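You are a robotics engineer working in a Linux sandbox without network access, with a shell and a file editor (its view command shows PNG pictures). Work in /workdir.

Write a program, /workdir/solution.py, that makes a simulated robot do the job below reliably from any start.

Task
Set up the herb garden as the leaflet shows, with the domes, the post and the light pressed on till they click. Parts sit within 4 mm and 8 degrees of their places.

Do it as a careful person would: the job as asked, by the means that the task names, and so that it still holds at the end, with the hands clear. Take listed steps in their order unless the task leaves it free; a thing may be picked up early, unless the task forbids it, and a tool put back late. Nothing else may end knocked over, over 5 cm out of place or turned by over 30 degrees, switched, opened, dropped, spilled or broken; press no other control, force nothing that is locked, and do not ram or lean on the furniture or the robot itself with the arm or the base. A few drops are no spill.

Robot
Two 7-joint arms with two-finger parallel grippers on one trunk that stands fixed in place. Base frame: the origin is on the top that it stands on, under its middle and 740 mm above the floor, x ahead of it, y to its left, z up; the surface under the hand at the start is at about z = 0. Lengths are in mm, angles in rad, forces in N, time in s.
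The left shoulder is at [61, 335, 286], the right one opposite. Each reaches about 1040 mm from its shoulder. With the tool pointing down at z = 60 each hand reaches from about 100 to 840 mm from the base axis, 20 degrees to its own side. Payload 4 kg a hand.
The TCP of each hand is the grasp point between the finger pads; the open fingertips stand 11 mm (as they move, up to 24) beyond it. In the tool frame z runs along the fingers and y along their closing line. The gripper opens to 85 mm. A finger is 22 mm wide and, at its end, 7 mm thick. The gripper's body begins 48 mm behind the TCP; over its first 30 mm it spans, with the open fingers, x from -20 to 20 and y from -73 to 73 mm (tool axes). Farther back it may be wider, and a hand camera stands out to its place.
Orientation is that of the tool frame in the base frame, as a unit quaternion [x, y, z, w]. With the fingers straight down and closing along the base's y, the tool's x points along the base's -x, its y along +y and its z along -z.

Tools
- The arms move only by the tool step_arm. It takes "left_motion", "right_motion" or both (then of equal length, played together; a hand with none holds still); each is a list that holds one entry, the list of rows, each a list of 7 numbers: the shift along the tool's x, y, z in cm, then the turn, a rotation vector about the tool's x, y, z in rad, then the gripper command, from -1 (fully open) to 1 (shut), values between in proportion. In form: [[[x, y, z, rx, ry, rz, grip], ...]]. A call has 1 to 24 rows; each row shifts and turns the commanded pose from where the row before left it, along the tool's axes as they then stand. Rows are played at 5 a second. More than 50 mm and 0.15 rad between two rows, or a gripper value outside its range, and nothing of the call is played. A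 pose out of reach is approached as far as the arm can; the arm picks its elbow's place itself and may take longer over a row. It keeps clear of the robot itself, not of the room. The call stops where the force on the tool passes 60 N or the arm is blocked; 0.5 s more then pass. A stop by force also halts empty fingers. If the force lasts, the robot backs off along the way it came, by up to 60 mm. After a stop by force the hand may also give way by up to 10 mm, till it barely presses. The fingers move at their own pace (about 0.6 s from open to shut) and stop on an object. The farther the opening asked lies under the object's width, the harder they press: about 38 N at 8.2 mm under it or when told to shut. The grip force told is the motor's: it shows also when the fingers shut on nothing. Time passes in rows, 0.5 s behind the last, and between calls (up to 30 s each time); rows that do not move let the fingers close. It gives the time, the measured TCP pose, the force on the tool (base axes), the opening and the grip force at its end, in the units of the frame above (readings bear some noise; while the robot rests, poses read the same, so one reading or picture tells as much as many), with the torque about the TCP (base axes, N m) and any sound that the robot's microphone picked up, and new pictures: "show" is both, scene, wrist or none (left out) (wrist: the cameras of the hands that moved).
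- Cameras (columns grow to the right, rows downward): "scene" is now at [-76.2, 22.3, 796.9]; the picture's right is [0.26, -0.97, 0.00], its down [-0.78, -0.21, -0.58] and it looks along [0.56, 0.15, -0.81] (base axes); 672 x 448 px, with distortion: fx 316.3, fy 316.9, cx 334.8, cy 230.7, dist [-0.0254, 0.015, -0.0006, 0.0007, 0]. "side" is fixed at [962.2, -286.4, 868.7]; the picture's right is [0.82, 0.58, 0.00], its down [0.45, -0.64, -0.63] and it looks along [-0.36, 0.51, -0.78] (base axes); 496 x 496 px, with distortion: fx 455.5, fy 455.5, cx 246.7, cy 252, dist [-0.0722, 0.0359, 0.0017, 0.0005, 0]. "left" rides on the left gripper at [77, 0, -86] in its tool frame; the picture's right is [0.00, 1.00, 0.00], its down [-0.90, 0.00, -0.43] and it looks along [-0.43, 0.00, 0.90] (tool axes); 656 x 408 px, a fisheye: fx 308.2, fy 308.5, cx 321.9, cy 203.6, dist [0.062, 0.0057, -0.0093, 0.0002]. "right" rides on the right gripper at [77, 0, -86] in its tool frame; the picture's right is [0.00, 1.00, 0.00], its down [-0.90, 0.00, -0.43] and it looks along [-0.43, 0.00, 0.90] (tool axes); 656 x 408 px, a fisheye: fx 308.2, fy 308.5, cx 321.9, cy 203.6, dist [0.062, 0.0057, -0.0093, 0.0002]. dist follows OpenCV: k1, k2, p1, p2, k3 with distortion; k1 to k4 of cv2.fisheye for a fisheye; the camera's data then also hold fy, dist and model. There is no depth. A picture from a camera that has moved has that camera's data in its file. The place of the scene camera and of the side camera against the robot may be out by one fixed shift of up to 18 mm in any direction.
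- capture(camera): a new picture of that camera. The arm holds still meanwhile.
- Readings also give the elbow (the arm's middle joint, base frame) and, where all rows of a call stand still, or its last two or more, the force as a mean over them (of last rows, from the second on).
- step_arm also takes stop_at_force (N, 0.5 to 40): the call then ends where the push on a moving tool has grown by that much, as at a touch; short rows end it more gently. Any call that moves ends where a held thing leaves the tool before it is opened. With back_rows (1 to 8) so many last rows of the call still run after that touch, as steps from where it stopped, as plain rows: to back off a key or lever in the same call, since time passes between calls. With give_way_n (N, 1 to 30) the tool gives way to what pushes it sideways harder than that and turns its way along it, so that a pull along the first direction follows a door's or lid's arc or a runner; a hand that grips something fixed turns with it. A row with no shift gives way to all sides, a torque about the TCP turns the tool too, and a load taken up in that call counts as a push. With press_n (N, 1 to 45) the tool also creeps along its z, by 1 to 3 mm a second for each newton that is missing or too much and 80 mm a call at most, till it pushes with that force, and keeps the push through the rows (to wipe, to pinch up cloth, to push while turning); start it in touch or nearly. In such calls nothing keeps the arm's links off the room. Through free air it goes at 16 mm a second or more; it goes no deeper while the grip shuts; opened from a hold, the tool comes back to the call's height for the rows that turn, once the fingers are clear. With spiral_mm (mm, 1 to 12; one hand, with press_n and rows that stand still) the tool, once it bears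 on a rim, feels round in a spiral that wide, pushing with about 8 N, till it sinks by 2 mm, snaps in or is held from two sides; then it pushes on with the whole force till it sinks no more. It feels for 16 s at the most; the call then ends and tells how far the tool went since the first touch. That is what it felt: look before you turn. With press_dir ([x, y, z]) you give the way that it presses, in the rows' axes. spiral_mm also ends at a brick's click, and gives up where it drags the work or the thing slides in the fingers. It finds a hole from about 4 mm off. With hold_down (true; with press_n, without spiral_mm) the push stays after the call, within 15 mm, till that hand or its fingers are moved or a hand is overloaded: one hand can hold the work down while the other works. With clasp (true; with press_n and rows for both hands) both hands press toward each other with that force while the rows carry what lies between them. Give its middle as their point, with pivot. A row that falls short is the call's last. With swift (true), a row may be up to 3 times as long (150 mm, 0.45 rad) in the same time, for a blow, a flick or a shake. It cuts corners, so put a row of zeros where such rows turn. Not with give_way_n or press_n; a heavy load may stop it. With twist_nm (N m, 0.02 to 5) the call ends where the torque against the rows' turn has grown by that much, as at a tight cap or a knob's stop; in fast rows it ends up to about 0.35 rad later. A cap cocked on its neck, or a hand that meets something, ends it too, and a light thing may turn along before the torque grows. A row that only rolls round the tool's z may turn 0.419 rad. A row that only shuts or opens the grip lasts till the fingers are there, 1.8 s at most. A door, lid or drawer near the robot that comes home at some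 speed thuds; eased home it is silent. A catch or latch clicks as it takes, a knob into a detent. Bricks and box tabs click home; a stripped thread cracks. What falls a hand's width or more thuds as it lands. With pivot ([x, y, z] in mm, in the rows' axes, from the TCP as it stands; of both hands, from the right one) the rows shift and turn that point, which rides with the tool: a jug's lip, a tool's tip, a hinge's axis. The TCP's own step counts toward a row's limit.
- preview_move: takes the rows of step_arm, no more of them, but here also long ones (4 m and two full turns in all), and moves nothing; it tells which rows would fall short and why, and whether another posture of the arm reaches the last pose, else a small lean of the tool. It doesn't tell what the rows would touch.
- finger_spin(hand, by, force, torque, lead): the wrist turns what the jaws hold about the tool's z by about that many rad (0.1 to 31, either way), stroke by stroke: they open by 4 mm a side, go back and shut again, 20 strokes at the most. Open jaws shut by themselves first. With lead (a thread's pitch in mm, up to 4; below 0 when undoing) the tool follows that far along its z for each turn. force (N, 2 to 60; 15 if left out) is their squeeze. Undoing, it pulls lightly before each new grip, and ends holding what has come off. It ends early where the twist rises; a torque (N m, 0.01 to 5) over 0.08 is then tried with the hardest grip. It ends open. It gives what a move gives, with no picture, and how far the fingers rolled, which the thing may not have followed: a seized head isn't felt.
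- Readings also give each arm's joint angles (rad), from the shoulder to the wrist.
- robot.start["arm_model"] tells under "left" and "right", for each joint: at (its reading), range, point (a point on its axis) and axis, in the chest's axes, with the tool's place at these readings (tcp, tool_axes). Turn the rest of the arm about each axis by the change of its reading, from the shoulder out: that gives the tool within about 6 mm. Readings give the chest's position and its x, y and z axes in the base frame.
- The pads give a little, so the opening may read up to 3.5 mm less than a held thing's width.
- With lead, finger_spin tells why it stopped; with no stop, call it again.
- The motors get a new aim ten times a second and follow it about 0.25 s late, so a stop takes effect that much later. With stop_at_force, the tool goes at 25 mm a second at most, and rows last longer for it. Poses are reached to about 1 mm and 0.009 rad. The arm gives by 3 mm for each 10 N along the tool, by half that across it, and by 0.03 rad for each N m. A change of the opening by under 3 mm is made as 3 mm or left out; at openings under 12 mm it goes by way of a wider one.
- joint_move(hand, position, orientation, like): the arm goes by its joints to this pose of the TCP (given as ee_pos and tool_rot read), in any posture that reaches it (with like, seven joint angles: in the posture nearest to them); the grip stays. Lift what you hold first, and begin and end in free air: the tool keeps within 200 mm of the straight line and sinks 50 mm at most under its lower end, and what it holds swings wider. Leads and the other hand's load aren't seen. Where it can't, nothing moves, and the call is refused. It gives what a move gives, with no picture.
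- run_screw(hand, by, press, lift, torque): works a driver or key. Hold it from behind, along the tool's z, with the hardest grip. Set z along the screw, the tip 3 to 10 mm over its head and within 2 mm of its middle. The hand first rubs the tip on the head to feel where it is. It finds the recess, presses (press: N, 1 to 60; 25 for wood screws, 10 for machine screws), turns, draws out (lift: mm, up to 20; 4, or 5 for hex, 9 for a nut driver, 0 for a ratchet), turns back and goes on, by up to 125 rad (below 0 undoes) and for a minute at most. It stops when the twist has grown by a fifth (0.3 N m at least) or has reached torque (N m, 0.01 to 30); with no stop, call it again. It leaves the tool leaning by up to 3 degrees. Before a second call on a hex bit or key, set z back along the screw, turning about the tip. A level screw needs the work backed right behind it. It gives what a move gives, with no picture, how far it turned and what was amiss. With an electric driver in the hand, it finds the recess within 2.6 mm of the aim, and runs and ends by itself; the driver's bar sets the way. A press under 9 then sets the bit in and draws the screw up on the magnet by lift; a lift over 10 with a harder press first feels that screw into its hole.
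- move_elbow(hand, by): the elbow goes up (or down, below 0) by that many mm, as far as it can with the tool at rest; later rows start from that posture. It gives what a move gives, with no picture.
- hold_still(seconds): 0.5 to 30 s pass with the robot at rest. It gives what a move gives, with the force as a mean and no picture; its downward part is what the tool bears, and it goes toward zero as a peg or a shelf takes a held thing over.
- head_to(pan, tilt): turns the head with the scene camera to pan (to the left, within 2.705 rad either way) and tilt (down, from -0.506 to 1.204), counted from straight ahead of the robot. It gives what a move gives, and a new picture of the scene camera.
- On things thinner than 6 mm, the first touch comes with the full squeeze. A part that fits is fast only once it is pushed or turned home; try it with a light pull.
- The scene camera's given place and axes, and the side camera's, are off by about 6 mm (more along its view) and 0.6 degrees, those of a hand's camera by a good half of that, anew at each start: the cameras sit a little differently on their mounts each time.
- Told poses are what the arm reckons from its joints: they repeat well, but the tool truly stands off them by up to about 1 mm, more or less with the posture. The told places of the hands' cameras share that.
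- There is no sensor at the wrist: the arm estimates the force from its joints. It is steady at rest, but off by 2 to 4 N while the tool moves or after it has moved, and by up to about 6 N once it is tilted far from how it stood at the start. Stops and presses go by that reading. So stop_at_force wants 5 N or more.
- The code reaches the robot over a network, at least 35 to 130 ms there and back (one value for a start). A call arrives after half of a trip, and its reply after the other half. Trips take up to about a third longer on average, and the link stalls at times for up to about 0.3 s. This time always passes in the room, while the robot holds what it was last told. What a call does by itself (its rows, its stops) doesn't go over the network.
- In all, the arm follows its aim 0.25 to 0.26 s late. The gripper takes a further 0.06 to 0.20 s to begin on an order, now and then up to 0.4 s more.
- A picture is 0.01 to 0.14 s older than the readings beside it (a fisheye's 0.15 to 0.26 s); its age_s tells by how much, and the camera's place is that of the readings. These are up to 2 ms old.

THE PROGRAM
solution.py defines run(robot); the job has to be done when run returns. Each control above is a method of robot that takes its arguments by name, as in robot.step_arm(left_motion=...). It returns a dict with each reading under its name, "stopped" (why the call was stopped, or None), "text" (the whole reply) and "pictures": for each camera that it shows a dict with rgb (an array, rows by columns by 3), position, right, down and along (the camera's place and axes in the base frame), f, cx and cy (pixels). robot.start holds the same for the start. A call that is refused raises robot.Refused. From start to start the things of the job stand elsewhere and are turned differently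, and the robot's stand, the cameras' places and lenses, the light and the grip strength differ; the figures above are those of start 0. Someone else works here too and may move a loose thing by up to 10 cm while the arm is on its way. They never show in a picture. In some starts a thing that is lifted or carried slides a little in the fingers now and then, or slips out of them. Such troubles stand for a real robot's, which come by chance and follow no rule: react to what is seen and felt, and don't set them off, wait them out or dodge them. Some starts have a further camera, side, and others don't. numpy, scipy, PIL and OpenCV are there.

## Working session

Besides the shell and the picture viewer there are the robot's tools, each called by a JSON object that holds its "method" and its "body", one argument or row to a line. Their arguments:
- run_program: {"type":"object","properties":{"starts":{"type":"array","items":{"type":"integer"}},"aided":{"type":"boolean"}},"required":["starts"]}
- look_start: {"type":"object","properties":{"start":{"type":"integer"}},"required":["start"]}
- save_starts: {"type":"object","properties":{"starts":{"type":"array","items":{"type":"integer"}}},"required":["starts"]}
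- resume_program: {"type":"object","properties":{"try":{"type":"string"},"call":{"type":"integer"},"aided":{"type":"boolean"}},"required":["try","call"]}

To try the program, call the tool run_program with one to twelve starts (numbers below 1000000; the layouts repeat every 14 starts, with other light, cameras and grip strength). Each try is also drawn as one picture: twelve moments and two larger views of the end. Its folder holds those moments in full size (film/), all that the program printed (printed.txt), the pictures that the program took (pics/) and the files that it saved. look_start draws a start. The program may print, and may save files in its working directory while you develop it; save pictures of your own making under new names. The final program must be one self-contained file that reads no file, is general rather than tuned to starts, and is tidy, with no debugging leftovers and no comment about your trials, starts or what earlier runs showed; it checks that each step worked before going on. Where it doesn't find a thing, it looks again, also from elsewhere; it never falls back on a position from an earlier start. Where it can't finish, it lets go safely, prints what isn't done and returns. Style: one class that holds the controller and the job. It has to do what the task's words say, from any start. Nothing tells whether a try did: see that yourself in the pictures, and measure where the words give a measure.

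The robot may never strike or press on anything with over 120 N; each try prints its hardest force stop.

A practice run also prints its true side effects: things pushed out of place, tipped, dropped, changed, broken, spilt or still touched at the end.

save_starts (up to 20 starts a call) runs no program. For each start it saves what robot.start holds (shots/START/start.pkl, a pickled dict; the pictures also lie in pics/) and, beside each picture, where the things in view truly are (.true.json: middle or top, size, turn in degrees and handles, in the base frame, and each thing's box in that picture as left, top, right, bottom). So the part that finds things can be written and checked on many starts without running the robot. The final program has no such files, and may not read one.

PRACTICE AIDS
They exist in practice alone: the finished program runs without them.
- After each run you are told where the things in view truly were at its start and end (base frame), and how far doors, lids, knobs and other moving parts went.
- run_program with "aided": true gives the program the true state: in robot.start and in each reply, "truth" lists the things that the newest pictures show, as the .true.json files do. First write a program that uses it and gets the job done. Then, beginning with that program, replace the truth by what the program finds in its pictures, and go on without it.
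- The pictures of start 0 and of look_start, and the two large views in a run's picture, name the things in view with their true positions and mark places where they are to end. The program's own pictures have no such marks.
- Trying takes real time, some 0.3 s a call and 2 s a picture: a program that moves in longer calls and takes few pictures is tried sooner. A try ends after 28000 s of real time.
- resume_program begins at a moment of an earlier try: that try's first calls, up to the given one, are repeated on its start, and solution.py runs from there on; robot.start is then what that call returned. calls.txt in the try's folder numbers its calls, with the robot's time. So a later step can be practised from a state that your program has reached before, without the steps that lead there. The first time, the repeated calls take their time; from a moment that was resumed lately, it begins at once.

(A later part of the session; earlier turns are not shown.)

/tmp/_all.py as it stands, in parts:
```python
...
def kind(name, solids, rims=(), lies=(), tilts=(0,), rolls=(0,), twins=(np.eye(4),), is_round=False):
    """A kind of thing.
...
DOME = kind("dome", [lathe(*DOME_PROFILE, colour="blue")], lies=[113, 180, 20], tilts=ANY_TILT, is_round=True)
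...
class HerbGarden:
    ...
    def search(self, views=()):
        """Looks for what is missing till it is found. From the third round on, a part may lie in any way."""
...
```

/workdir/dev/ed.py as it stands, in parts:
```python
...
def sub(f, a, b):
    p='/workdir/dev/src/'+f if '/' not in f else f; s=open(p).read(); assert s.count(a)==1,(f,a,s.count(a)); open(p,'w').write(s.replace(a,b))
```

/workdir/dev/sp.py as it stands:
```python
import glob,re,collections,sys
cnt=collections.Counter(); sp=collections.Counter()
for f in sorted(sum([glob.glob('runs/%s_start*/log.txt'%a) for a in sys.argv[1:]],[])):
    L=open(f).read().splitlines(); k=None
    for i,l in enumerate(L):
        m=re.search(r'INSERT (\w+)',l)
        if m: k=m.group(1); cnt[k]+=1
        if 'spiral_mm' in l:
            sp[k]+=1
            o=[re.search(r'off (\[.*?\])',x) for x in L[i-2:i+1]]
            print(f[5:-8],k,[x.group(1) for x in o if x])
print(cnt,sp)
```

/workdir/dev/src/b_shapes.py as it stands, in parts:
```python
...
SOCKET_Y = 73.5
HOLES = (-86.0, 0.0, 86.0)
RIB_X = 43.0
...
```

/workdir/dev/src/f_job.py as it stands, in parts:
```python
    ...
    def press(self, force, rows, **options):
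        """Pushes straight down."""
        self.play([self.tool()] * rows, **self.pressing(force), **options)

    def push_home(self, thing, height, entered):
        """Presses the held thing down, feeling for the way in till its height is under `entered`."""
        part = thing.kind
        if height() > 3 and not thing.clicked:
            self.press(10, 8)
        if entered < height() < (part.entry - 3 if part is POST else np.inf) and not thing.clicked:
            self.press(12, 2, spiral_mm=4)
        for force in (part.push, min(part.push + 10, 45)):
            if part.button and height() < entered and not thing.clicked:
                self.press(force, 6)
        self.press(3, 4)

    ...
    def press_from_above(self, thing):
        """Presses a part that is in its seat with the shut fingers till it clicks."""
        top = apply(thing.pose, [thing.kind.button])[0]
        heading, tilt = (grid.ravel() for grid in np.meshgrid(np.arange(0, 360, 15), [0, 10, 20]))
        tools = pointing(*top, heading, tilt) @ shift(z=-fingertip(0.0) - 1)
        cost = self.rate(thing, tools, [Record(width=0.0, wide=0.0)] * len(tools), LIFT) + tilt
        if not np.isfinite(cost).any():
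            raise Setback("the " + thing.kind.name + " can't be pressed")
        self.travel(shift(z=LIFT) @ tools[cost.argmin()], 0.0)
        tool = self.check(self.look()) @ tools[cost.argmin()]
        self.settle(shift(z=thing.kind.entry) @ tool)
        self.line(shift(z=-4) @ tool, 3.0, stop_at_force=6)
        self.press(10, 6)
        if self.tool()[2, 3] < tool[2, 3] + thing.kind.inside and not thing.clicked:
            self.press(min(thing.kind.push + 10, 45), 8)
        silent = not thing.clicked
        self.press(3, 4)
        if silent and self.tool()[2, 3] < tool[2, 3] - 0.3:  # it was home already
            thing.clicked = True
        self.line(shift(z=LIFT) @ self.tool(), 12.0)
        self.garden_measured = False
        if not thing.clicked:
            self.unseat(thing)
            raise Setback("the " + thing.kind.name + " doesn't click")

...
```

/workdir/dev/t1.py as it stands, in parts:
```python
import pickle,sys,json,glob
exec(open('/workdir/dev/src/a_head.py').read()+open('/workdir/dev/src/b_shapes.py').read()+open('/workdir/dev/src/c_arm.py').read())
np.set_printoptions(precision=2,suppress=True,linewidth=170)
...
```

```bash
cd /workdir; sed -n 135,152p runs/047_start130/log.txt | cut -c1-260; grep -h "press_n': 32\|press_n': 40\|press_n': 44" runs/0[2-4]*/log.txt | cut -c1-150 | head -30; sed -n 1,5p runs/047_start130/printed.txt | cut -c1-300
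```

```text
 462.5      {'press_n': 32} off [ 0.9 -0.2 -2.9] F [-1.3  1.2  1.2] w 47.6 stopped in row 3 (left hand): the force on the tool passed its limit at 60 N (the readings 
 463.9      {'press_n': 3} off [ 0.9 -0.2 -3. ] F [-1.7  1.3  2.9] w 47.6  
 465.0   follow v73 True agree 0.82->0.84/145 moved [-0.3 -0.6 -0.4] 0.2 garden
 469.6   follow v74 True agree 0.78->0.79/215 moved [-0.2 -0.7 -0.5] 0.1 garden
 469.6   follow v74 True agree 0.72->0.82/46 moved [ 1.1 -0.1  1.6] 0.3 dome at [612.7 300.3 101.1] tilt 0.3 yaw 152.2
 484.1   follow v77 True agree 0.80->0.80/886 moved [-0.3  0.5 -0. ] 0.0 tank at [578.1 221.8  39. ] tilt 0.0 yaw 77.1
 484.1 garden tank 0.74/170 deck 0.90/297 basket 0.73/116 plug 0.78/30 basket 0.75/42 plug 0.80/31 dome 0.69/81 basket 0.79/119 plug 0.00/0
 484.1 play [[-0.4, 0.5, 0.3], [-0.5, 1.3, 0.3]]
 484.1 PRESS dome at [611.4 301.7  99.9] tilt 0.0 yaw 152.2
 497.1      {'press_n': 10} [611.7 301.  140. ] F [-2.   0.5  9.8] w 0.0  
 497.1        heard: snap ['dome']
 499.3      {'press_n': 32} [612.5 300.5 138.4] F [-8.4  1.1 31.7] w 0.0  
 500.7      {'press_n': 3} [612.  300.5 138.9] F [1.4 0.6 3.3] w 0.0  
 502.1    clicked True
 522.7   follow v81 True agree 0.76->0.81/868 moved [ 0.8 -0.3 -0. ] 0.3 tank at [578.9 221.6  39. ] tilt 0.0 yaw 76.8
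 522.7 garden tank 0.71/173 deck 0.91/290 basket 0.77/117 plug 0.75/30 basket 0.75/42 plug 0.77/23 dome 0.73/84 basket 0.81/109 plug 0.00/0
 522.7 play [[-0.3, 0.7, 0.2], [-0.3, 1.4, 0.1]]
 522.7 choose 2.3s cost 1.4 
 442.2      {'press_n': 32} off [ 3.4 -2.3 -0.8] F [-8.3 -1.7 30.6] w 48.4   
 427.4      {'press_n': 32} off [ 1.3 -0.1 -5.8] F [-3.6 -1.1 30.2] w 48.3   
 396.9      {'press_n': 32} off [-2.3  2.1 -6.9] F [-4.5 -0.6 26.3] w 48.6   
 415.2      {'press_n': 32} [535.7 221.7 138.3] F [-7.1  1.2 31.4] w 0.0 heard: snap  
 619.8      {'press_n': 32} off [ 1.7 -2.2 -1.6] F [-6.9 -1.1 32. ] w 47.7   
 638.4      {'press_n': 32} [530.7 258.7 139. ] F [-9.2  0.8 32.7] w 0.0 heard: snap  
 403.3      {'press_n': 32} off [ 1.2  0.2 -4.5] F [-8.2 -0.3 29.9] w 48.8   
 422.4      {'press_n': 32} [542.8 232.6 138.7] F [-8.7  1.1 32.2] w 0.0 heard: snap  
 548.4      {'press_n': 32} off [-0.7 -2.9 -1.2] F [-10.9   1.7  31.3] w 48.0 heard: snap  
 487.6      {'press_n': 32} off [ 1.  -0.6 -5.5] F [-4.5  4.3 31.9] w 48.6   
 506.7      {'press_n': 32} [540.9 139.2 138.9] F [-10.    3.3  32.1] w 0.0 heard: snap  
 472.9      {'press_n': 32} off [ 0.8  0.1 -9.1] F [-9.5  3.1 32.3] w 47.7   
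 492.1      {'press_n': 32} [573.8 132.1 138.1] F [-9.   4.1 32.3] w 0.0   
 450.8      {'press_n': 32} off [0.8 0.3 3.4] F [-10.    3.7  31.2] w 47.7   
 471.4      {'press_n': 32} [572.4 132.3 138. ] F [-10.4   5.5  31.7] w 0.0 heard: snap  
 511.9      {'press_n': 32} off [ 2.   0.1 -5.6] F [-8.1  4.  32.5] w 48.8   
 535.5      {'press_n': 32} [574.3 188.5 138.3] F [-7.8  4.2 32. ] w 0.0 heard: snap  
 456.1      {'press_n': 32} off [ 0.9 -0.8 -5. ] F [-11.3   1.7  32.8] w 48.8   
 476.8      {'press_n': 32} [651.9 312.1 138.9] F [-11.1   0.4  31.6] w 0.0   
 423.3      {'press_n': 32} off [-0.2  1.3  0.4] F [-8.   4.2 31.6] w 48.0   
 443.0      {'press_n': 32} [551.3  87.6 138.7] F [-11.2   4.5  32.6] w 0.0 heard: snap  
 412.5      {'press_n': 32} off [ 0.9 -0.  -3.6] F [-5.8  0.3 31.6] w 48.8   
 432.6      {'press_n': 32} [541.3 234.2 138.2] F [-8.   4.1 31.7] w 0.0 heard: snap  
 468.8      {'press_n': 32} off [-0.2  2.2 -6.2] F [-4.4  1.2 32. ] w 48.7  
 489.7      {'press_n': 32} [600.6 164.7 138.7] F [-7.9  3.5 31.7] w 0.0  
 508.1      {'press_n': 32} off [-1.6 -1.9  1.2] F [-10.6   1.1  32.2] w 48.0  
 526.3      {'press_n': 32} [657.5 217.  137.7] F [-10.3   3.3  33.4] w 0.0  
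 362.0      {'press_n': 32} off [-0.   0.1 -0. ] F [-6.4  3.  28.4] w 48.8  
 380.4      {'press_n': 32} [537.1 205.2 138.4] F [-5.7  3.3 30.8] w 0.0  
 409.4      {'press_n': 32} off [ 2.6 -0.3  0.2] F [-8.   0.6 33.4] w 48.8  
The herb garden is set up. | sim 802 real 721
```

```bash
cd /workdir; python - <<'E'
import glob,re,collections
c=collections.Counter()
for f in sorted(glob.glob('runs/0[2-4]*_start*/log.txt')):
    if int(f[5:8])<30: continue
    L=open(f).read().splitlines(); k=None
    for i,l in enumerate(L):
        m=re.search(r'(INSERT|PRESS) (\w+)',l)
        if m: k=m.group(1)+m.group(2); c[k]+=1
        m=re.search(r"press_n': (\d+)}",l)
        if m and int(m.group(1))>12: c[k,m.group(1),'snap' in L[i-1] or 'click' in L[i-1]]+=1
for k,v in sorted(c.items(),key=str): print(k,v)
E
sed -n 168,184p runs/047_start124/log.txt | cut -c1-200
```

```text
INSERTbasket 176
INSERTdeck 67
INSERTdome 173
INSERTlight 59
INSERTplug 173
INSERTpod 1
INSERTpost 61
PRESSdome 16
('INSERTdome', '22', False) 29
('INSERTdome', '22', True) 136
('INSERTdome', '32', False) 15
('INSERTdome', '32', True) 2
('INSERTlight', '34', False) 5
('INSERTlight', '34', True) 53
('INSERTpost', '30', False) 6
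('INSERTpost', '30', True) 52
('INSERTpost', '40', True) 1
('PRESSdome', '32', False) 3
('PRESSdome', '32', True) 12
 520.0   follow v85 True agree 0.77->0.79/225 moved [-0.7  0.1 -0.3] 0.1 garden
 520.0   follow v85 True agree 0.84->0.86/43 moved [ 0.6 -0.6  1. ] 0.5 dome at [659.4 191.3 100.8] tilt 0.5 yaw -164.8
 534.9   follow v88 True agree 0.82->0.82/964 moved [-0.1 -0.3 -0. ] 0.1 tank at [575.1 174.6  39. ] tilt 0.0 yaw -179.7
 534.9 garden tank 0.75/218 deck 0.91/339 basket 0.74/47 plug 0.00/0 dome 0.76/88 basket 0.81/44 plug 0.00/0 dome 0.79/88 basket 0.84/46 plug 0.00/0 dome 0.76/93
 534.9 choose 2.7s cost 33.0 spot
 534.9 FETCH post at [170.  203.6  24. ] tilt 89.8 yaw 0.2 grip at [  0.   14.2 100.2] lean 20 head -90 w 24
 546.3   follow v89 True agree 0.67->0.73/97 moved [ 1.   2.6 -0.1] 0.3 post at [170.5 206.3  23.9] tilt 89.9 yaw -0.1
 549.6   follow v90 True agree 0.73->0.73/92 moved [-0.   0.4  0.1] 0.1 post at [170.5 206.6  23.8] tilt 89.9 yaw -0.1
 556.0   in hand v91 agree 0.69/68 w 22.1 [0.1 0.4 0.4] [ 0.1 -0.7  0.3] post at [169.7 207.   68.8] tilt 91.0 yaw -0.3
 556.0 SETDOWN [281.3 -58.9   0. ] 124
Setback: the arm fell short of its pose
 568.4 SETDOWN [773.5 128.2  10. ] 119
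Setback: the arm fell short of its pose
 576.0 SETDOWN [550.8 297.2   0. ] 3
 590.4   in hand v92 agree 0.83/67 w 22.1 [-0.1  0.2 -0.2] [-0.1  0.4 -0.1] post at [550.7 297.7 144.5] tilt 0.2 yaw 2.3
 594.1   in hand v93 agree 0.81/67 w 22.1 [-0.2  0.1 -0.2] [ 0.2  0.1 -0. ] post at [550.7 296.8 107. ] tilt 0.4 yaw 2.3
 597.6      {'stop_at_force': 5} [551.1 311.4  99.1] F [ 1.7 -0.2  6.8] w 22.1  
```

```bash
cd /workdir; python - <<'E'
exec(open('dev/ed.py').read())
sub('f_job.py','''        for force in (part.push, min(part.push + 10, 45)):
            if part.button''','''        # Pushed any harder, a dome would only slide in the fingers.
        for force in (part.push,) if part is DOME else (part.push, part.push + 10):
            if part.button''')
sub('f_job.py','self.press(min(thing.kind.push + 10, 45), 8)','self.press(thing.kind.push + 10, 8)')
E
dev/mk.sh
```

```text
(no output)
```

{"method": "run_program", "body": {
  "starts": [131,132,133,134,135,136,137,138]
}}

```text
start 131: the program ran to its end; ended at 654 s after 445 calls; force stops 0; side effects: none; picture: runs/048_start131/film.png
truly, at the start (base frame, mm): herb garden tank middle [553.0, 207.0, 39.0], turned -88.0 degrees; grow deck middle [733.0, 196.0, 22.0], turned -94.0 degrees; grow basket middle [342.0, 330.0, 36.0], turned -81.0 degrees; peat plug middle [279.0, 284.0, 38.0], turned -177.0 degrees; grow basket middle [356.0, 197.0, 36.0], turned -177.0 degrees; peat plug middle [215.0, 337.0, 38.0], turned 103.0 degrees; grow basket middle [360.0, 107.0, 36.0], turned -177.0 degrees; peat plug middle [288.0, 104.0, 38.0], turned -177.0 degrees; grow dome middle [211.0, 280.0, 25.0], turned -177.0 degrees; grow dome middle [238.0, 204.0, 25.0], turned 158.0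 degrees; grow dome middle [192.0, 47.0, 25.0], turned 4.0 degrees; lamp post middle [158.0, 188.0, 24.0], turned 3.0 degrees; grow light middle [885.0, 185.0, 21.0], turned -94.0 degrees; herb garden leaflet middle [598.0, -101.0, 133.0], turned 174.0 degrees; herb garden parts board middle [262.0, 193.0, 12.0], turned -177.0 degrees
truly, at the end (base frame, mm): herb garden tank middle [553.0, 207.0, 39.0], turned -88.0 degrees; grow deck middle [537.0, 207.0, 84.0], turned -88.0 degrees; grow basket middle [534.0, 292.0, 69.0], turned -42.0 degrees; peat plug middle [541.0, 122.0, 74.0], turned -151.0 degrees; grow basket middle [537.0, 206.0, 69.0], turned 156.0 degrees; peat plug middle [534.0, 290.0, 74.0], turned 29.0 degrees; grow basket middle [542.0, 121.0, 69.0], turned 153.0 degrees; peat plug middle [536.0, 206.0, 74.0], turned -138.0 degrees; grow dome middle [534.0, 292.0, 101.0], turned -77.0 degrees; grow dome middle [542.0, 121.0, 101.0], turned 74.0 degrees; grow dome middle [537.0, 206.0, 101.0], turned -18.0 degrees; lamp post middle [610.0, 209.0, 150.0], turned -88.0 degrees; grow light middle [568.0, 207.0, 242.0], turned -87.0 degrees; herb garden leaflet middle [598.0, -101.0, 133.0], turned 174.0 degrees
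The herb garden is set up. | sim 654 real 663

start 132: the program ran to its end; ended at 881 s after 542 calls; force stops 0; side effects: none; picture: runs/048_start132/film.png
truly, at the start (base frame, mm): herb garden tank middle [586.0, 164.0, 39.0], turned -80.0 degrees; grow deck middle [791.0, 199.0, 22.0], turned 76.0 degrees; grow basket middle [453.0, 327.0, 19.0], turned 38.0 degrees; peat plug middle [212.0, 332.0, 38.0], turned -5.0 degrees; grow basket middle [364.0, 207.0, 36.0], turned 178.0 degrees; peat plug middle [218.0, 281.0, 38.0], turned 135.0 degrees; grow basket middle [456.0, 119.0, 20.0], turned -126.0 degrees; peat plug middle [343.0, 142.0, 38.0], turned -16.0 degrees; grow dome middle [275.0, 368.0, 22.0], turned -148.0 degrees; grow dome middle [225.0, 212.0, 25.0], turned 178.0 degrees; grow dome middle [222.0, 122.0, 25.0], turned 178.0 degrees; lamp post middle [167.0, 213.0, 24.0], turned -2.0 degrees; grow light middle [990.0, 143.0, 21.0], turned -74.0 degrees; herb garden leaflet middle [574.0, -103.0, 133.0], turned 179.0 degrees; herb garden parts board middle [270.0, 210.0, 12.0], turned 178.0 degrees
truly, at the end (base frame, mm): herb garden tank middle [586.0, 163.0, 39.0], turned -80.0 degrees; grow deck middle [570.0, 161.0, 84.0], turned 101.0 degrees; grow basket middle [571.0, 160.0, 69.0], turned -77.0 degrees; peat plug middle [555.0, 243.0, 74.0], turned 180.0 degrees; grow basket middle [587.0, 77.0, 69.0], turned 162.0 degrees; peat plug middle [587.0, 77.0, 74.0], turned -150.0 degrees; grow basket middle [555.0, 244.0, 69.0], turned 99.0 degrees; peat plug middle [570.0, 161.0, 74.0], turned 8.0 degrees; grow dome middle [571.0, 160.0, 101.0], turned 89.0 degrees; grow dome middle [555.0, 244.0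, 101.0], turned 117.0 degrees; grow dome middle [587.0, 77.0, 101.0], turned 135.0 degrees; lamp post middle [642.0, 174.0, 150.0], turned -79.0 degrees; grow light middle [601.0, 166.0, 242.0], turned -80.0 degrees; herb garden leaflet middle [574.0, -103.0, 133.0], turned 179.0 degrees
Setback: stopped in row 9 (left hand): the held thing left the tool; the commanded pose is now the measured on
The herb garden is set up. | sim 881 real 914

start 133: the program ran to its end; ended at 840 s after 511 calls; force stops 0; side effects: none; picture: runs/048_start133/film.png
truly, at the start (base frame, mm): herb garden tank middle [591.0, 218.0, 39.0], turned 99.0 degrees; grow deck middle [812.0, 189.0, 22.0], turned -78.0 degrees; grow basket middle [384.0, 300.0, 36.0], turned 100.0 degrees; peat plug middle [231.0, 289.0, 38.0], turned -8.0 degrees; grow basket middle [394.0, 222.0, 36.0], turned 141.0 degrees; peat plug middle [305.0, 197.0, 38.0], turned 175.0 degrees; grow basket middle [371.0, 145.0, 36.0], turned 170.0 degrees; peat plug middle [316.0, 362.0, 28.0], turned -108.0 degrees; grow dome middle [194.0, 365.0, 23.0], turned 137.0 degrees; grow dome middle [235.0, 176.0, 25.0], turned -77.0 degrees; grow dome middle [145.0, 59.0, 20.0], turned 104.0 degrees; lamp post middle [180.0, 209.0, 24.0], turned -5.0 degrees; grow light middle [1012.0, 204.0, 23.0], turned 132.0 degrees; herb garden leaflet middle [517.0, -100.0, 133.0], turned 178.0 degrees; herb garden parts board middle [283.0, 199.0, 12.0], turned 175.0 degrees
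truly, at the end (base frame, mm): herb garden tank middle [591.0, 218.0, 39.0], turned 99.0 degrees; grow deck middle [607.0, 220.0, 84.0], turned -81.0 degrees; grow basket middle [608.0, 220.0, 69.0], turned 56.0 degrees; peat plug middle [596.0, 304.0, 74.0], turned -84.0 degrees; grow basket middle [596.0, 305.0, 69.0], turned 123.0 degrees; peat plug middle [620.0, 137.0, 74.0], turned -177.0 degrees; grow basket middle [620.0, 136.0, 69.0], turned 152.0 degrees; peat plug middle [608.0, 219.0, 74.0], turned -155.0 degrees; grow dome middle [608.0, 220.0, 101.0], turned 7.0 degrees; grow dome middle [596.0, 305.0, 101.0], turned -124.0 degrees; grow dome middle [620.0, 136.0, 101.0], turned 123.0 degrees; lamp post middle [535.0, 209.0, 150.0], turned 99.0 degrees; grow light middle [576.0, 215.0, 242.0], turned 99.0 degrees; herb garden leaflet middle [517.0, -100.0, 133.0], turned 178.0 degrees
Setback: the fingers missed the light
Setback: moved: basket
The herb garden is set up. | sim 840 real 952

start 134: the program ran to its end; ended at 703 s after 451 calls; force stops 0; side effects: none; picture: runs/048_start134/film.png
truly, at the start (base frame, mm): herb garden tank middle [558.0, 177.0, 39.0], turned -83.0 degrees; grow deck middle [821.0, 218.0, 22.0], turned -91.0 degrees; grow basket middle [352.0, 302.0, 36.0], turned 71.0 degrees; peat plug middle [187.0, 364.0, 28.0], turned -5.0 degrees; grow basket middle [369.0, 202.0, 36.0], turned -180.0 degrees; peat plug middle [297.0, 202.0, 38.0], turned -180.0 degrees; grow basket middle [394.0, 104.0, 36.0], turned -120.0 degrees; peat plug middle [327.0, 120.0, 38.0], turned 179.0 degrees; grow dome middle [248.0, 329.0, 25.0], turned 20.0 degrees; grow dome middle [229.0, 202.0, 25.0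], turned -180.0 degrees; grow dome middle [229.0, 112.0, 25.0], turned -180.0 degrees; lamp post middle [171.0, 202.0, 24.0], turned 0.0 degrees; grow light middle [1027.0, 222.0, 21.0], turned -165.0 degrees; herb garden leaflet middle [587.0, -88.0, 133.0], turned -178.0 degrees; herb garden parts board middle [275.0, 202.0, 12.0], turned -180.0 degrees
truly, at the end (base frame, mm): herb garden tank middle [558.0, 177.0, 39.0], turned -83.0 degrees; grow deck middle [542.0, 174.0, 84.0], turned -83.0 degrees; grow basket middle [530.0, 257.0, 69.0], turned 37.0 degrees; peat plug middle [554.0, 90.0, 74.0], turned 20.0 degrees; grow basket middle [553.0, 89.0, 69.0], turned 144.0 degrees; peat plug middle [530.0, 258.0, 74.0], turned -162.0 degrees; grow basket middle [541.0, 174.0, 69.0], turned -141.0 degrees; peat plug middle [542.0, 175.0, 74.0], turned -161.0 degrees; grow dome middle [530.0, 257.0, 101.0], turned -72.0 degrees; grow dome middle [541.0, 174.0, 101.0], turned 117.0 degrees; grow dome middle [553.0, 89.0, 101.0], turned 149.0 degrees; lamp post middle [614.0, 184.0, 150.0], turned -83.0 degrees; grow light middle [572.0, 178.0, 242.0], turned -82.0 degrees; herb garden leaflet middle [587.0, -88.0, 133.0], turned -178.0 degrees
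The herb garden is set up. | sim 703 real 721

start 135: the program ran to its end; ended at 1057 s after 605 calls; force stops 0; side effects: none; picture: runs/048_start135/film.png
truly, at the start (base frame, mm): herb garden tank middle [571.0, 224.0, 39.0], turned -55.0 degrees; grow deck middle [802.0, 230.0, 22.0], turned -92.0 degrees; grow basket middle [325.0, 310.0, 36.0], turned -65.0 degrees; peat plug middle [230.0, 282.0, 38.0], turned -177.0 degrees; grow basket middle [362.0, 196.0, 36.0], turned -180.0 degrees; peat plug middle [290.0, 195.0, 38.0], turned -180.0 degrees; grow basket middle [363.0, 106.0, 36.0], turned -180.0 degrees; peat plug middle [155.0, 59.0, 38.0], turned 43.0 degrees; grow dome middle [213.0, 359.0, 21.0], turned 127.0 degrees; grow dome middle [222.0, 195.0, 25.0], turned -180.0 degrees; grow dome middle [223.0, 105.0, 25.0], turned -180.0 degrees; lamp post middle [164.0, 194.0, 24.0], turned 0.0 degrees; grow light middle [1013.0, 240.0, 21.0], turned -99.0 degrees; herb garden leaflet middle [487.0, -90.0, 133.0], turned 175.0 degrees; herb garden parts board middle [268.0, 195.0, 12.0], turned -180.0 degrees
truly, at the end (base frame, mm): herb garden tank middle [571.0, 224.0, 39.0], turned -55.0 degrees; grow deck middle [558.0, 215.0, 84.0], turned -55.0 degrees; grow basket middle [606.0, 146.0, 69.0], turned -112.0 degrees; peat plug middle [511.0, 285.0, 74.0], turned -123.0 degrees; grow basket middle [558.0, 214.0, 69.0], turned -177.0 degrees; peat plug middle [558.0, 213.0, 74.0], turned -166.0 degrees; grow basket middle [511.0, 285.0, 69.0], turned -171.0 degrees; peat plug middle [606.0, 144.0, 74.0], turned 124.0 degrees; grow dome middle [511.0, 285.0, 101.0], turned 9.0 degrees; grow dome middle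 [558.0, 214.0, 101.0], turned 145.0 degrees; grow dome middle [606.0, 146.0, 101.0], turned 160.0 degrees; lamp post middle [618.0, 256.0, 150.0], turned -55.0 degrees; grow light middle [583.0, 232.0, 242.0], turned -55.0 degrees; herb garden leaflet middle [487.0, -90.0, 133.0], turned 175.0 degrees
Setback: stopped in row 4 (left hand): the held thing left the tool; the commanded pose is now the measured on
Setback: stopped in row 11 (left hand): the held thing left the tool; the commanded pose is now the measured o
Setback: stopped in row 6 (left hand): the held thing left the tool; the commanded pose is now the measured on
Setback: stopped in row 6 (left hand): the held thing left the tool; the commanded pose is now the measured on
The herb garden is set up. | sim 1057 real 1337

start 136: the program ran to its end; ended at 685 s after 459 calls; force stops 0; side effects: none; picture: runs/048_start136/film.png
truly, at the start (base frame, mm): herb garden tank middle [526.0, 233.0, 39.0], turned 90.0 degrees; grow deck middle [753.0, 180.0, 22.0], turned -76.0 degrees; grow basket middle [377.0, 320.0, 36.0], turned -39.0 degrees; peat plug middle [276.0, 316.0, 38.0], turned -166.0 degrees; grow basket middle [351.0, 194.0, 36.0], turned 178.0 degrees; peat plug middle [351.0, 246.0, 38.0], turned -92.0 degrees; grow basket middle [348.0, 104.0, 36.0], turned 178.0 degrees; peat plug middle [276.0, 107.0, 38.0], turned 178.0 degrees; grow dome middle [215.0, 364.0, 21.0], turned -68.0 degrees; grow dome middle [212.0, 199.0, 25.0], turned 178.0 degrees; grow dome middle [208.0, 109.0, 25.0], turned 178.0 degrees; lamp post middle [154.0, 202.0, 24.0], turned -2.0 degrees; grow light middle [940.0, 276.0, 21.0], turned -26.0 degrees; herb garden parts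 board middle [258.0, 198.0, 12.0], turned 178.0 degrees; herb garden leaflet middle [642.0, -105.0, 133.0], turned -178.0 degrees
truly, at the end (base frame, mm): herb garden tank middle [526.0, 233.0, 39.0], turned 90.0 degrees; grow deck middle [542.0, 233.0, 84.0], turned -90.0 degrees; grow basket middle [542.0, 147.0, 69.0], turned -93.0 degrees; peat plug middle [542.0, 234.0, 74.0], turned 150.0 degrees; grow basket middle [543.0, 319.0, 69.0], turned -88.0 degrees; peat plug middle [543.0, 319.0, 74.0], turned -74.0 degrees; grow basket middle [543.0, 234.0, 69.0], turned 158.0 degrees; peat plug middle [543.0, 148.0, 74.0], turned -143.0 degrees; grow dome middle [542.0, 147.0, 101.0], turned 155.0 degrees; grow dome middle [543.0, 319.0, 101.0], turned -77.0 degrees; grow dome middle [543.0, 234.0, 101.0], turned -56.0 degrees; lamp post middle [469.0, 233.0, 150.0], turned 90.0 degrees; grow light middle [511.0, 233.0, 242.0], turned 89.0 degrees; herb garden leaflet middle [642.0, -105.0, 133.0], turned -178.0 degrees
The herb garden is set up. | sim 685 real 729

start 137: the program ran to its end; ended at 822 s after 517 calls; force stops 0; side effects: none; picture: runs/048_start137/film.png
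truly, at the start (base frame, mm): herb garden tank middle [607.0, 170.0, 39.0], turned 87.0 degrees; grow deck middle [800.0, 183.0, 22.0], turned 86.0 degrees; grow basket middle [300.0, 376.0, 19.0], turned 139.0 degrees; peat plug middle [158.0, 323.0, 38.0], turned 15.0 degrees; grow basket middle [396.0, 220.0, 36.0], turned -14.0 degrees; peat plug middle [221.0, 174.0, 38.0], turned 26.0 degrees; grow basket middle [393.0, 139.0, 36.0], turned 78.0 degrees; peat plug middle [302.0, 103.0, 38.0], turned -179.0 degrees; grow dome middle [229.0, 282.0, 25.0], turned -179.0 degrees; grow dome middle [401.0, 348.0, 20.0], turned 24.0 degrees; grow dome middle [234.0, 102.0, 25.0], turned -179.0 degrees; lamp post middle [173.0, 190.0, 24.0], turned 1.0 degrees; grow light middle [1018.0, 182.0, 19.0], turned -28.0 degrees; herb garden leaflet middle [619.0, -95.0, 133.0], turned -176.0 degrees; herb garden parts board middle [277.0, 193.0, 12.0], turned -179.0 degrees
truly, at the end (base frame, mm): herb garden tank middle [607.0, 170.0, 39.0], turned 87.0 degrees; grow deck middle [623.0, 169.0, 84.0], turned 87.0 degrees; grow basket middle [619.0, 83.0, 69.0], turned -50.0 degrees; peat plug middle [628.0, 255.0, 74.0], turned -103.0 degrees; grow basket middle [623.0, 169.0, 69.0], turned -56.0 degrees; peat plug middle [618.0, 84.0, 74.0], turned 122.0 degrees; grow basket middle [627.0, 255.0, 69.0], turned 126.0 degrees; peat plug middle [622.0, 168.0, 74.0], turned -145.0 degrees; grow dome middle [627.0, 255.0, 101.0], turned -85.0 degrees; grow dome middle [619.0, 83.0, 101.0], turned -92.0 degrees; grow dome middle [623.0, 169.0, 101.0], turned 139.0 degrees; lamp post middle [551.0, 172.0, 150.0], turned 88.0 degrees; grow light middle [593.0, 170.0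, 242.0], turned 87.0 degrees; herb garden leaflet middle [619.0, -95.0, 133.0], turned -176.0 degrees
Setback: moved: basket
The herb garden is set up. | sim 822 real 801

start 138: the program ran to its end; ended at 692 s after 462 calls; force stops 0; side effects: none; picture: runs/048_start138/film.png
truly, at the start (base frame, mm): herb garden tank middle [575.0, 172.0, 39.0], turned 180.0 degrees; grow deck middle [807.0, 215.0, 22.0], turned -95.0 degrees; grow basket middle [360.0, 273.0, 36.0], turned 72.0 degrees; peat plug middle [435.0, 376.0, 12.0], turned 139.0 degrees; grow basket middle [369.0, 202.0, 36.0], turned -180.0 degrees; peat plug middle [297.0, 202.0, 38.0], turned -180.0 degrees; grow basket middle [393.0, 109.0, 36.0], turned -14.0 degrees; peat plug middle [297.0, 112.0, 38.0], turned -180.0 degrees; grow dome middle [248.0, 349.0, 25.0], turned 89.0 degrees; grow dome middle [160.0, 43.0, 21.0], turned -162.0 degrees; grow dome middle [229.0, 112.0, 25.0], turned -180.0 degrees; lamp post middle [171.0, 202.0, 24.0], turned 0.0 degrees; grow light middle [1024.0, 210.0, 21.0], turned -168.0 degrees; herb garden leaflet middle [599.0, -94.0, 133.0], turned -178.0 degrees; herb garden parts board middle [275.0, 202.0, 12.0], turned -180.0 degrees
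truly, at the end (base frame, mm): herb garden tank middle [575.0, 172.0, 39.0], turned -180.0 degrees; grow deck middle [576.0, 188.0, 84.0], turned 180.0 degrees; grow basket middle [576.0, 188.0, 69.0], turned 76.0 degrees; peat plug middle [661.0, 186.0, 74.0], turned 6.0 degrees; grow basket middle [661.0, 187.0, 69.0], turned -168.0 degrees; peat plug middle [492.0, 187.0, 74.0], turned -164.0 degrees; grow basket middle [492.0, 188.0, 69.0], turned 7.0 degrees; peat plug middle [577.0, 189.0, 74.0], turned -148.0 degrees; grow dome middle [492.0, 188.0, 101.0], turned 93.0 degrees; grow dome middle [661.0, 187.0, 101.0], turned -65.0 degrees; grow dome middle [576.0, 188.0, 101.0], turned -130.0 degrees; lamp post middle [575.0, 115.0, 150.0], turned 180.0 degrees; grow light middle [575.0, 157.0, 242.0], turned -180.0 degrees; herb garden leaflet middle [599.0, -94.0, 133.0], turned -178.0 degrees
The herb garden is set up. | sim 692 real 706
```

```bash
cd /workdir; python - <<'E'
exec(open('dev/ed.py').read())
sub('b_shapes.py','HOLES = (-86.0, 0.0, 86.0)','HOLES = (-85.0, 0.0, 85.0)')
E
dev/mk.sh; df -h . | tail -1; python dev/sp.py 048 | tail -1; grep -n "Setback\|find_missing\|FETCH\|SETDOWN" runs/048_start135/log.txt | cut -c1-170 | head -50
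```

```text
/dev/vda        252G   18G   64G  22% /
Counter({'basket': 25, 'plug': 25, 'dome': 24, 'light': 10, 'post': 9, 'deck': 8}) Counter({'dome': 4})
3:  66.4 find_missing 12 views up to v11 True []
22:  66.4 FETCH deck at [801.7 230.4  21.5] tilt 0.0 yaw -91.5 grip at [-43.   -3.5  38.3] lean 8 head -2 w 5.0
37: 141.2 FETCH light at [1012.3  240.8   21. ] tilt 0.0 yaw -99.3 grip at [-0.  54.1 24.7] lean 56 head -9 w 38.0
41: 163.1 SETDOWN [812.  248.9  10. ] -96
47: 178.7 FETCH basket at [324.6 311.   36. ] tilt 0.0 yaw 81.7 grip at [ 0.  -3.2 66.8] lean 10 head -8 w 43.5
53:Setback: stopped in row 4 (left hand): the held thing left the tool; the commanded pose is now the measured one
57: 227.2 find_missing 4 views up to v32 True ['basket at [364.4 288.7  36. ] tilt 0.0 yaw 14.1']
59: 227.2 FETCH basket at [361.7 197.3  36. ] tilt 0.0 yaw 53.1 grip at [ 0.   0.  67.1] lean 0 head -22 w 43.5
71: 285.4 FETCH basket at [362.5 107.4  36. ] tilt 0.0 yaw 55.8 grip at [ 0.  -0.  67.1] lean 0 head -34 w 43.5
83: 315.0 FETCH basket at [364.4 288.7  36. ] tilt 0.0 yaw 14.1 grip at [ 2.8 -1.6 66.8] lean 10 head -16 w 43.5
95: 345.1 FETCH plug at [152.2  59.6  35.4] tilt 2.4 yaw 102.6 grip at [-3.  -0.8 66.5] lean 11 head -63 w 29.0
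102:Setback: stopped in row 11 (left hand): the held thing left the tool; the commanded pose is now the measured one
106: 397.5 find_missing 4 views up to v57 True ['plug at [355.4 191.   38. ] tilt 0.0 yaw 78.4']
108: 397.5 FETCH plug at [229.1 282.6  38. ] tilt 0.0 yaw 30.3 grip at [ 6.3 -6.3 64.4] lean 30 head -15 w 29.0
120: 455.3 FETCH plug at [290.  196.2  38. ] tilt 0.0 yaw -12.2 grip at [ 5.9 -1.6 65.7] lean 20 head -27 w 29.0
132: 485.8 FETCH plug at [355.4 191.   38. ] tilt 0.0 yaw 78.4 grip at [-0.8 -3.  66.5] lean 10 head -27 w 29.0
147: 529.7 FETCH dome at [212.5 359.6  20.3] tilt 17.0 yaw -180.0 grip at [-4.  -4.  26.4] lean 44 head 36 w 48.0
164: 585.0 FETCH dome at [221.5 195.5  23.9] tilt 0.0 yaw 160.0 grip at [-5.5  1.5 26.4] lean 30 head -35 w 48.0
181: 643.3 FETCH dome at [222.3 105.4  23.9] tilt 0.0 yaw 160.0 grip at [-3.3  1.9 25.5] lean 10 head -50 w 48.0
197: 699.6 FETCH post at [163.2 195.1  22.4] tilt 89.7 yaw 0.7 grip at [  0.   18.  146.6] lean 20 head -90 w 24
201: 719.0 SETDOWN [536.8  41.8   0. ] -18
207: 740.0 FETCH post at [536.2  40.9  99.5] tilt 0.0 yaw -17.9 grip at [  0.    0.  199.1] lean 0 head -18 w 14.0
223: 796.3 FETCH light at [842.8 245.3  21. ] tilt 0.0 yaw -96.4 grip at [-0.  65.5 29.7] lean 20 head -6 w 38.0
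229:Setback: stopped in row 6 (left hand): the held thing left the tool; the commanded pose is now the measured one
232: 853.1 find_missing 4 views up to v123 True ['light at [789.6 231.3  21. ] tilt 0.0 yaw -83.6']
236: 899.4 FETCH light at [789.6 231.3  21. ] tilt 0.0 yaw -83.6 grip at [-0.  61.8 29.7] lean 30 head 6 w 38.0
243:Setback: stopped in row 6 (left hand): the held thing left the tool; the commanded pose is now the measured one
246: 944.9 find_missing 4 views up to v133 True ['light at [851.2 241.5  21. ] tilt 0.0 yaw -82.6']
250: 991.8 FETCH light at [851.2 241.5  21. ] tilt 0.0 yaw -82.6 grip at [ 0.  61.8 29.7] lean 30 head -173 w 38.0
```

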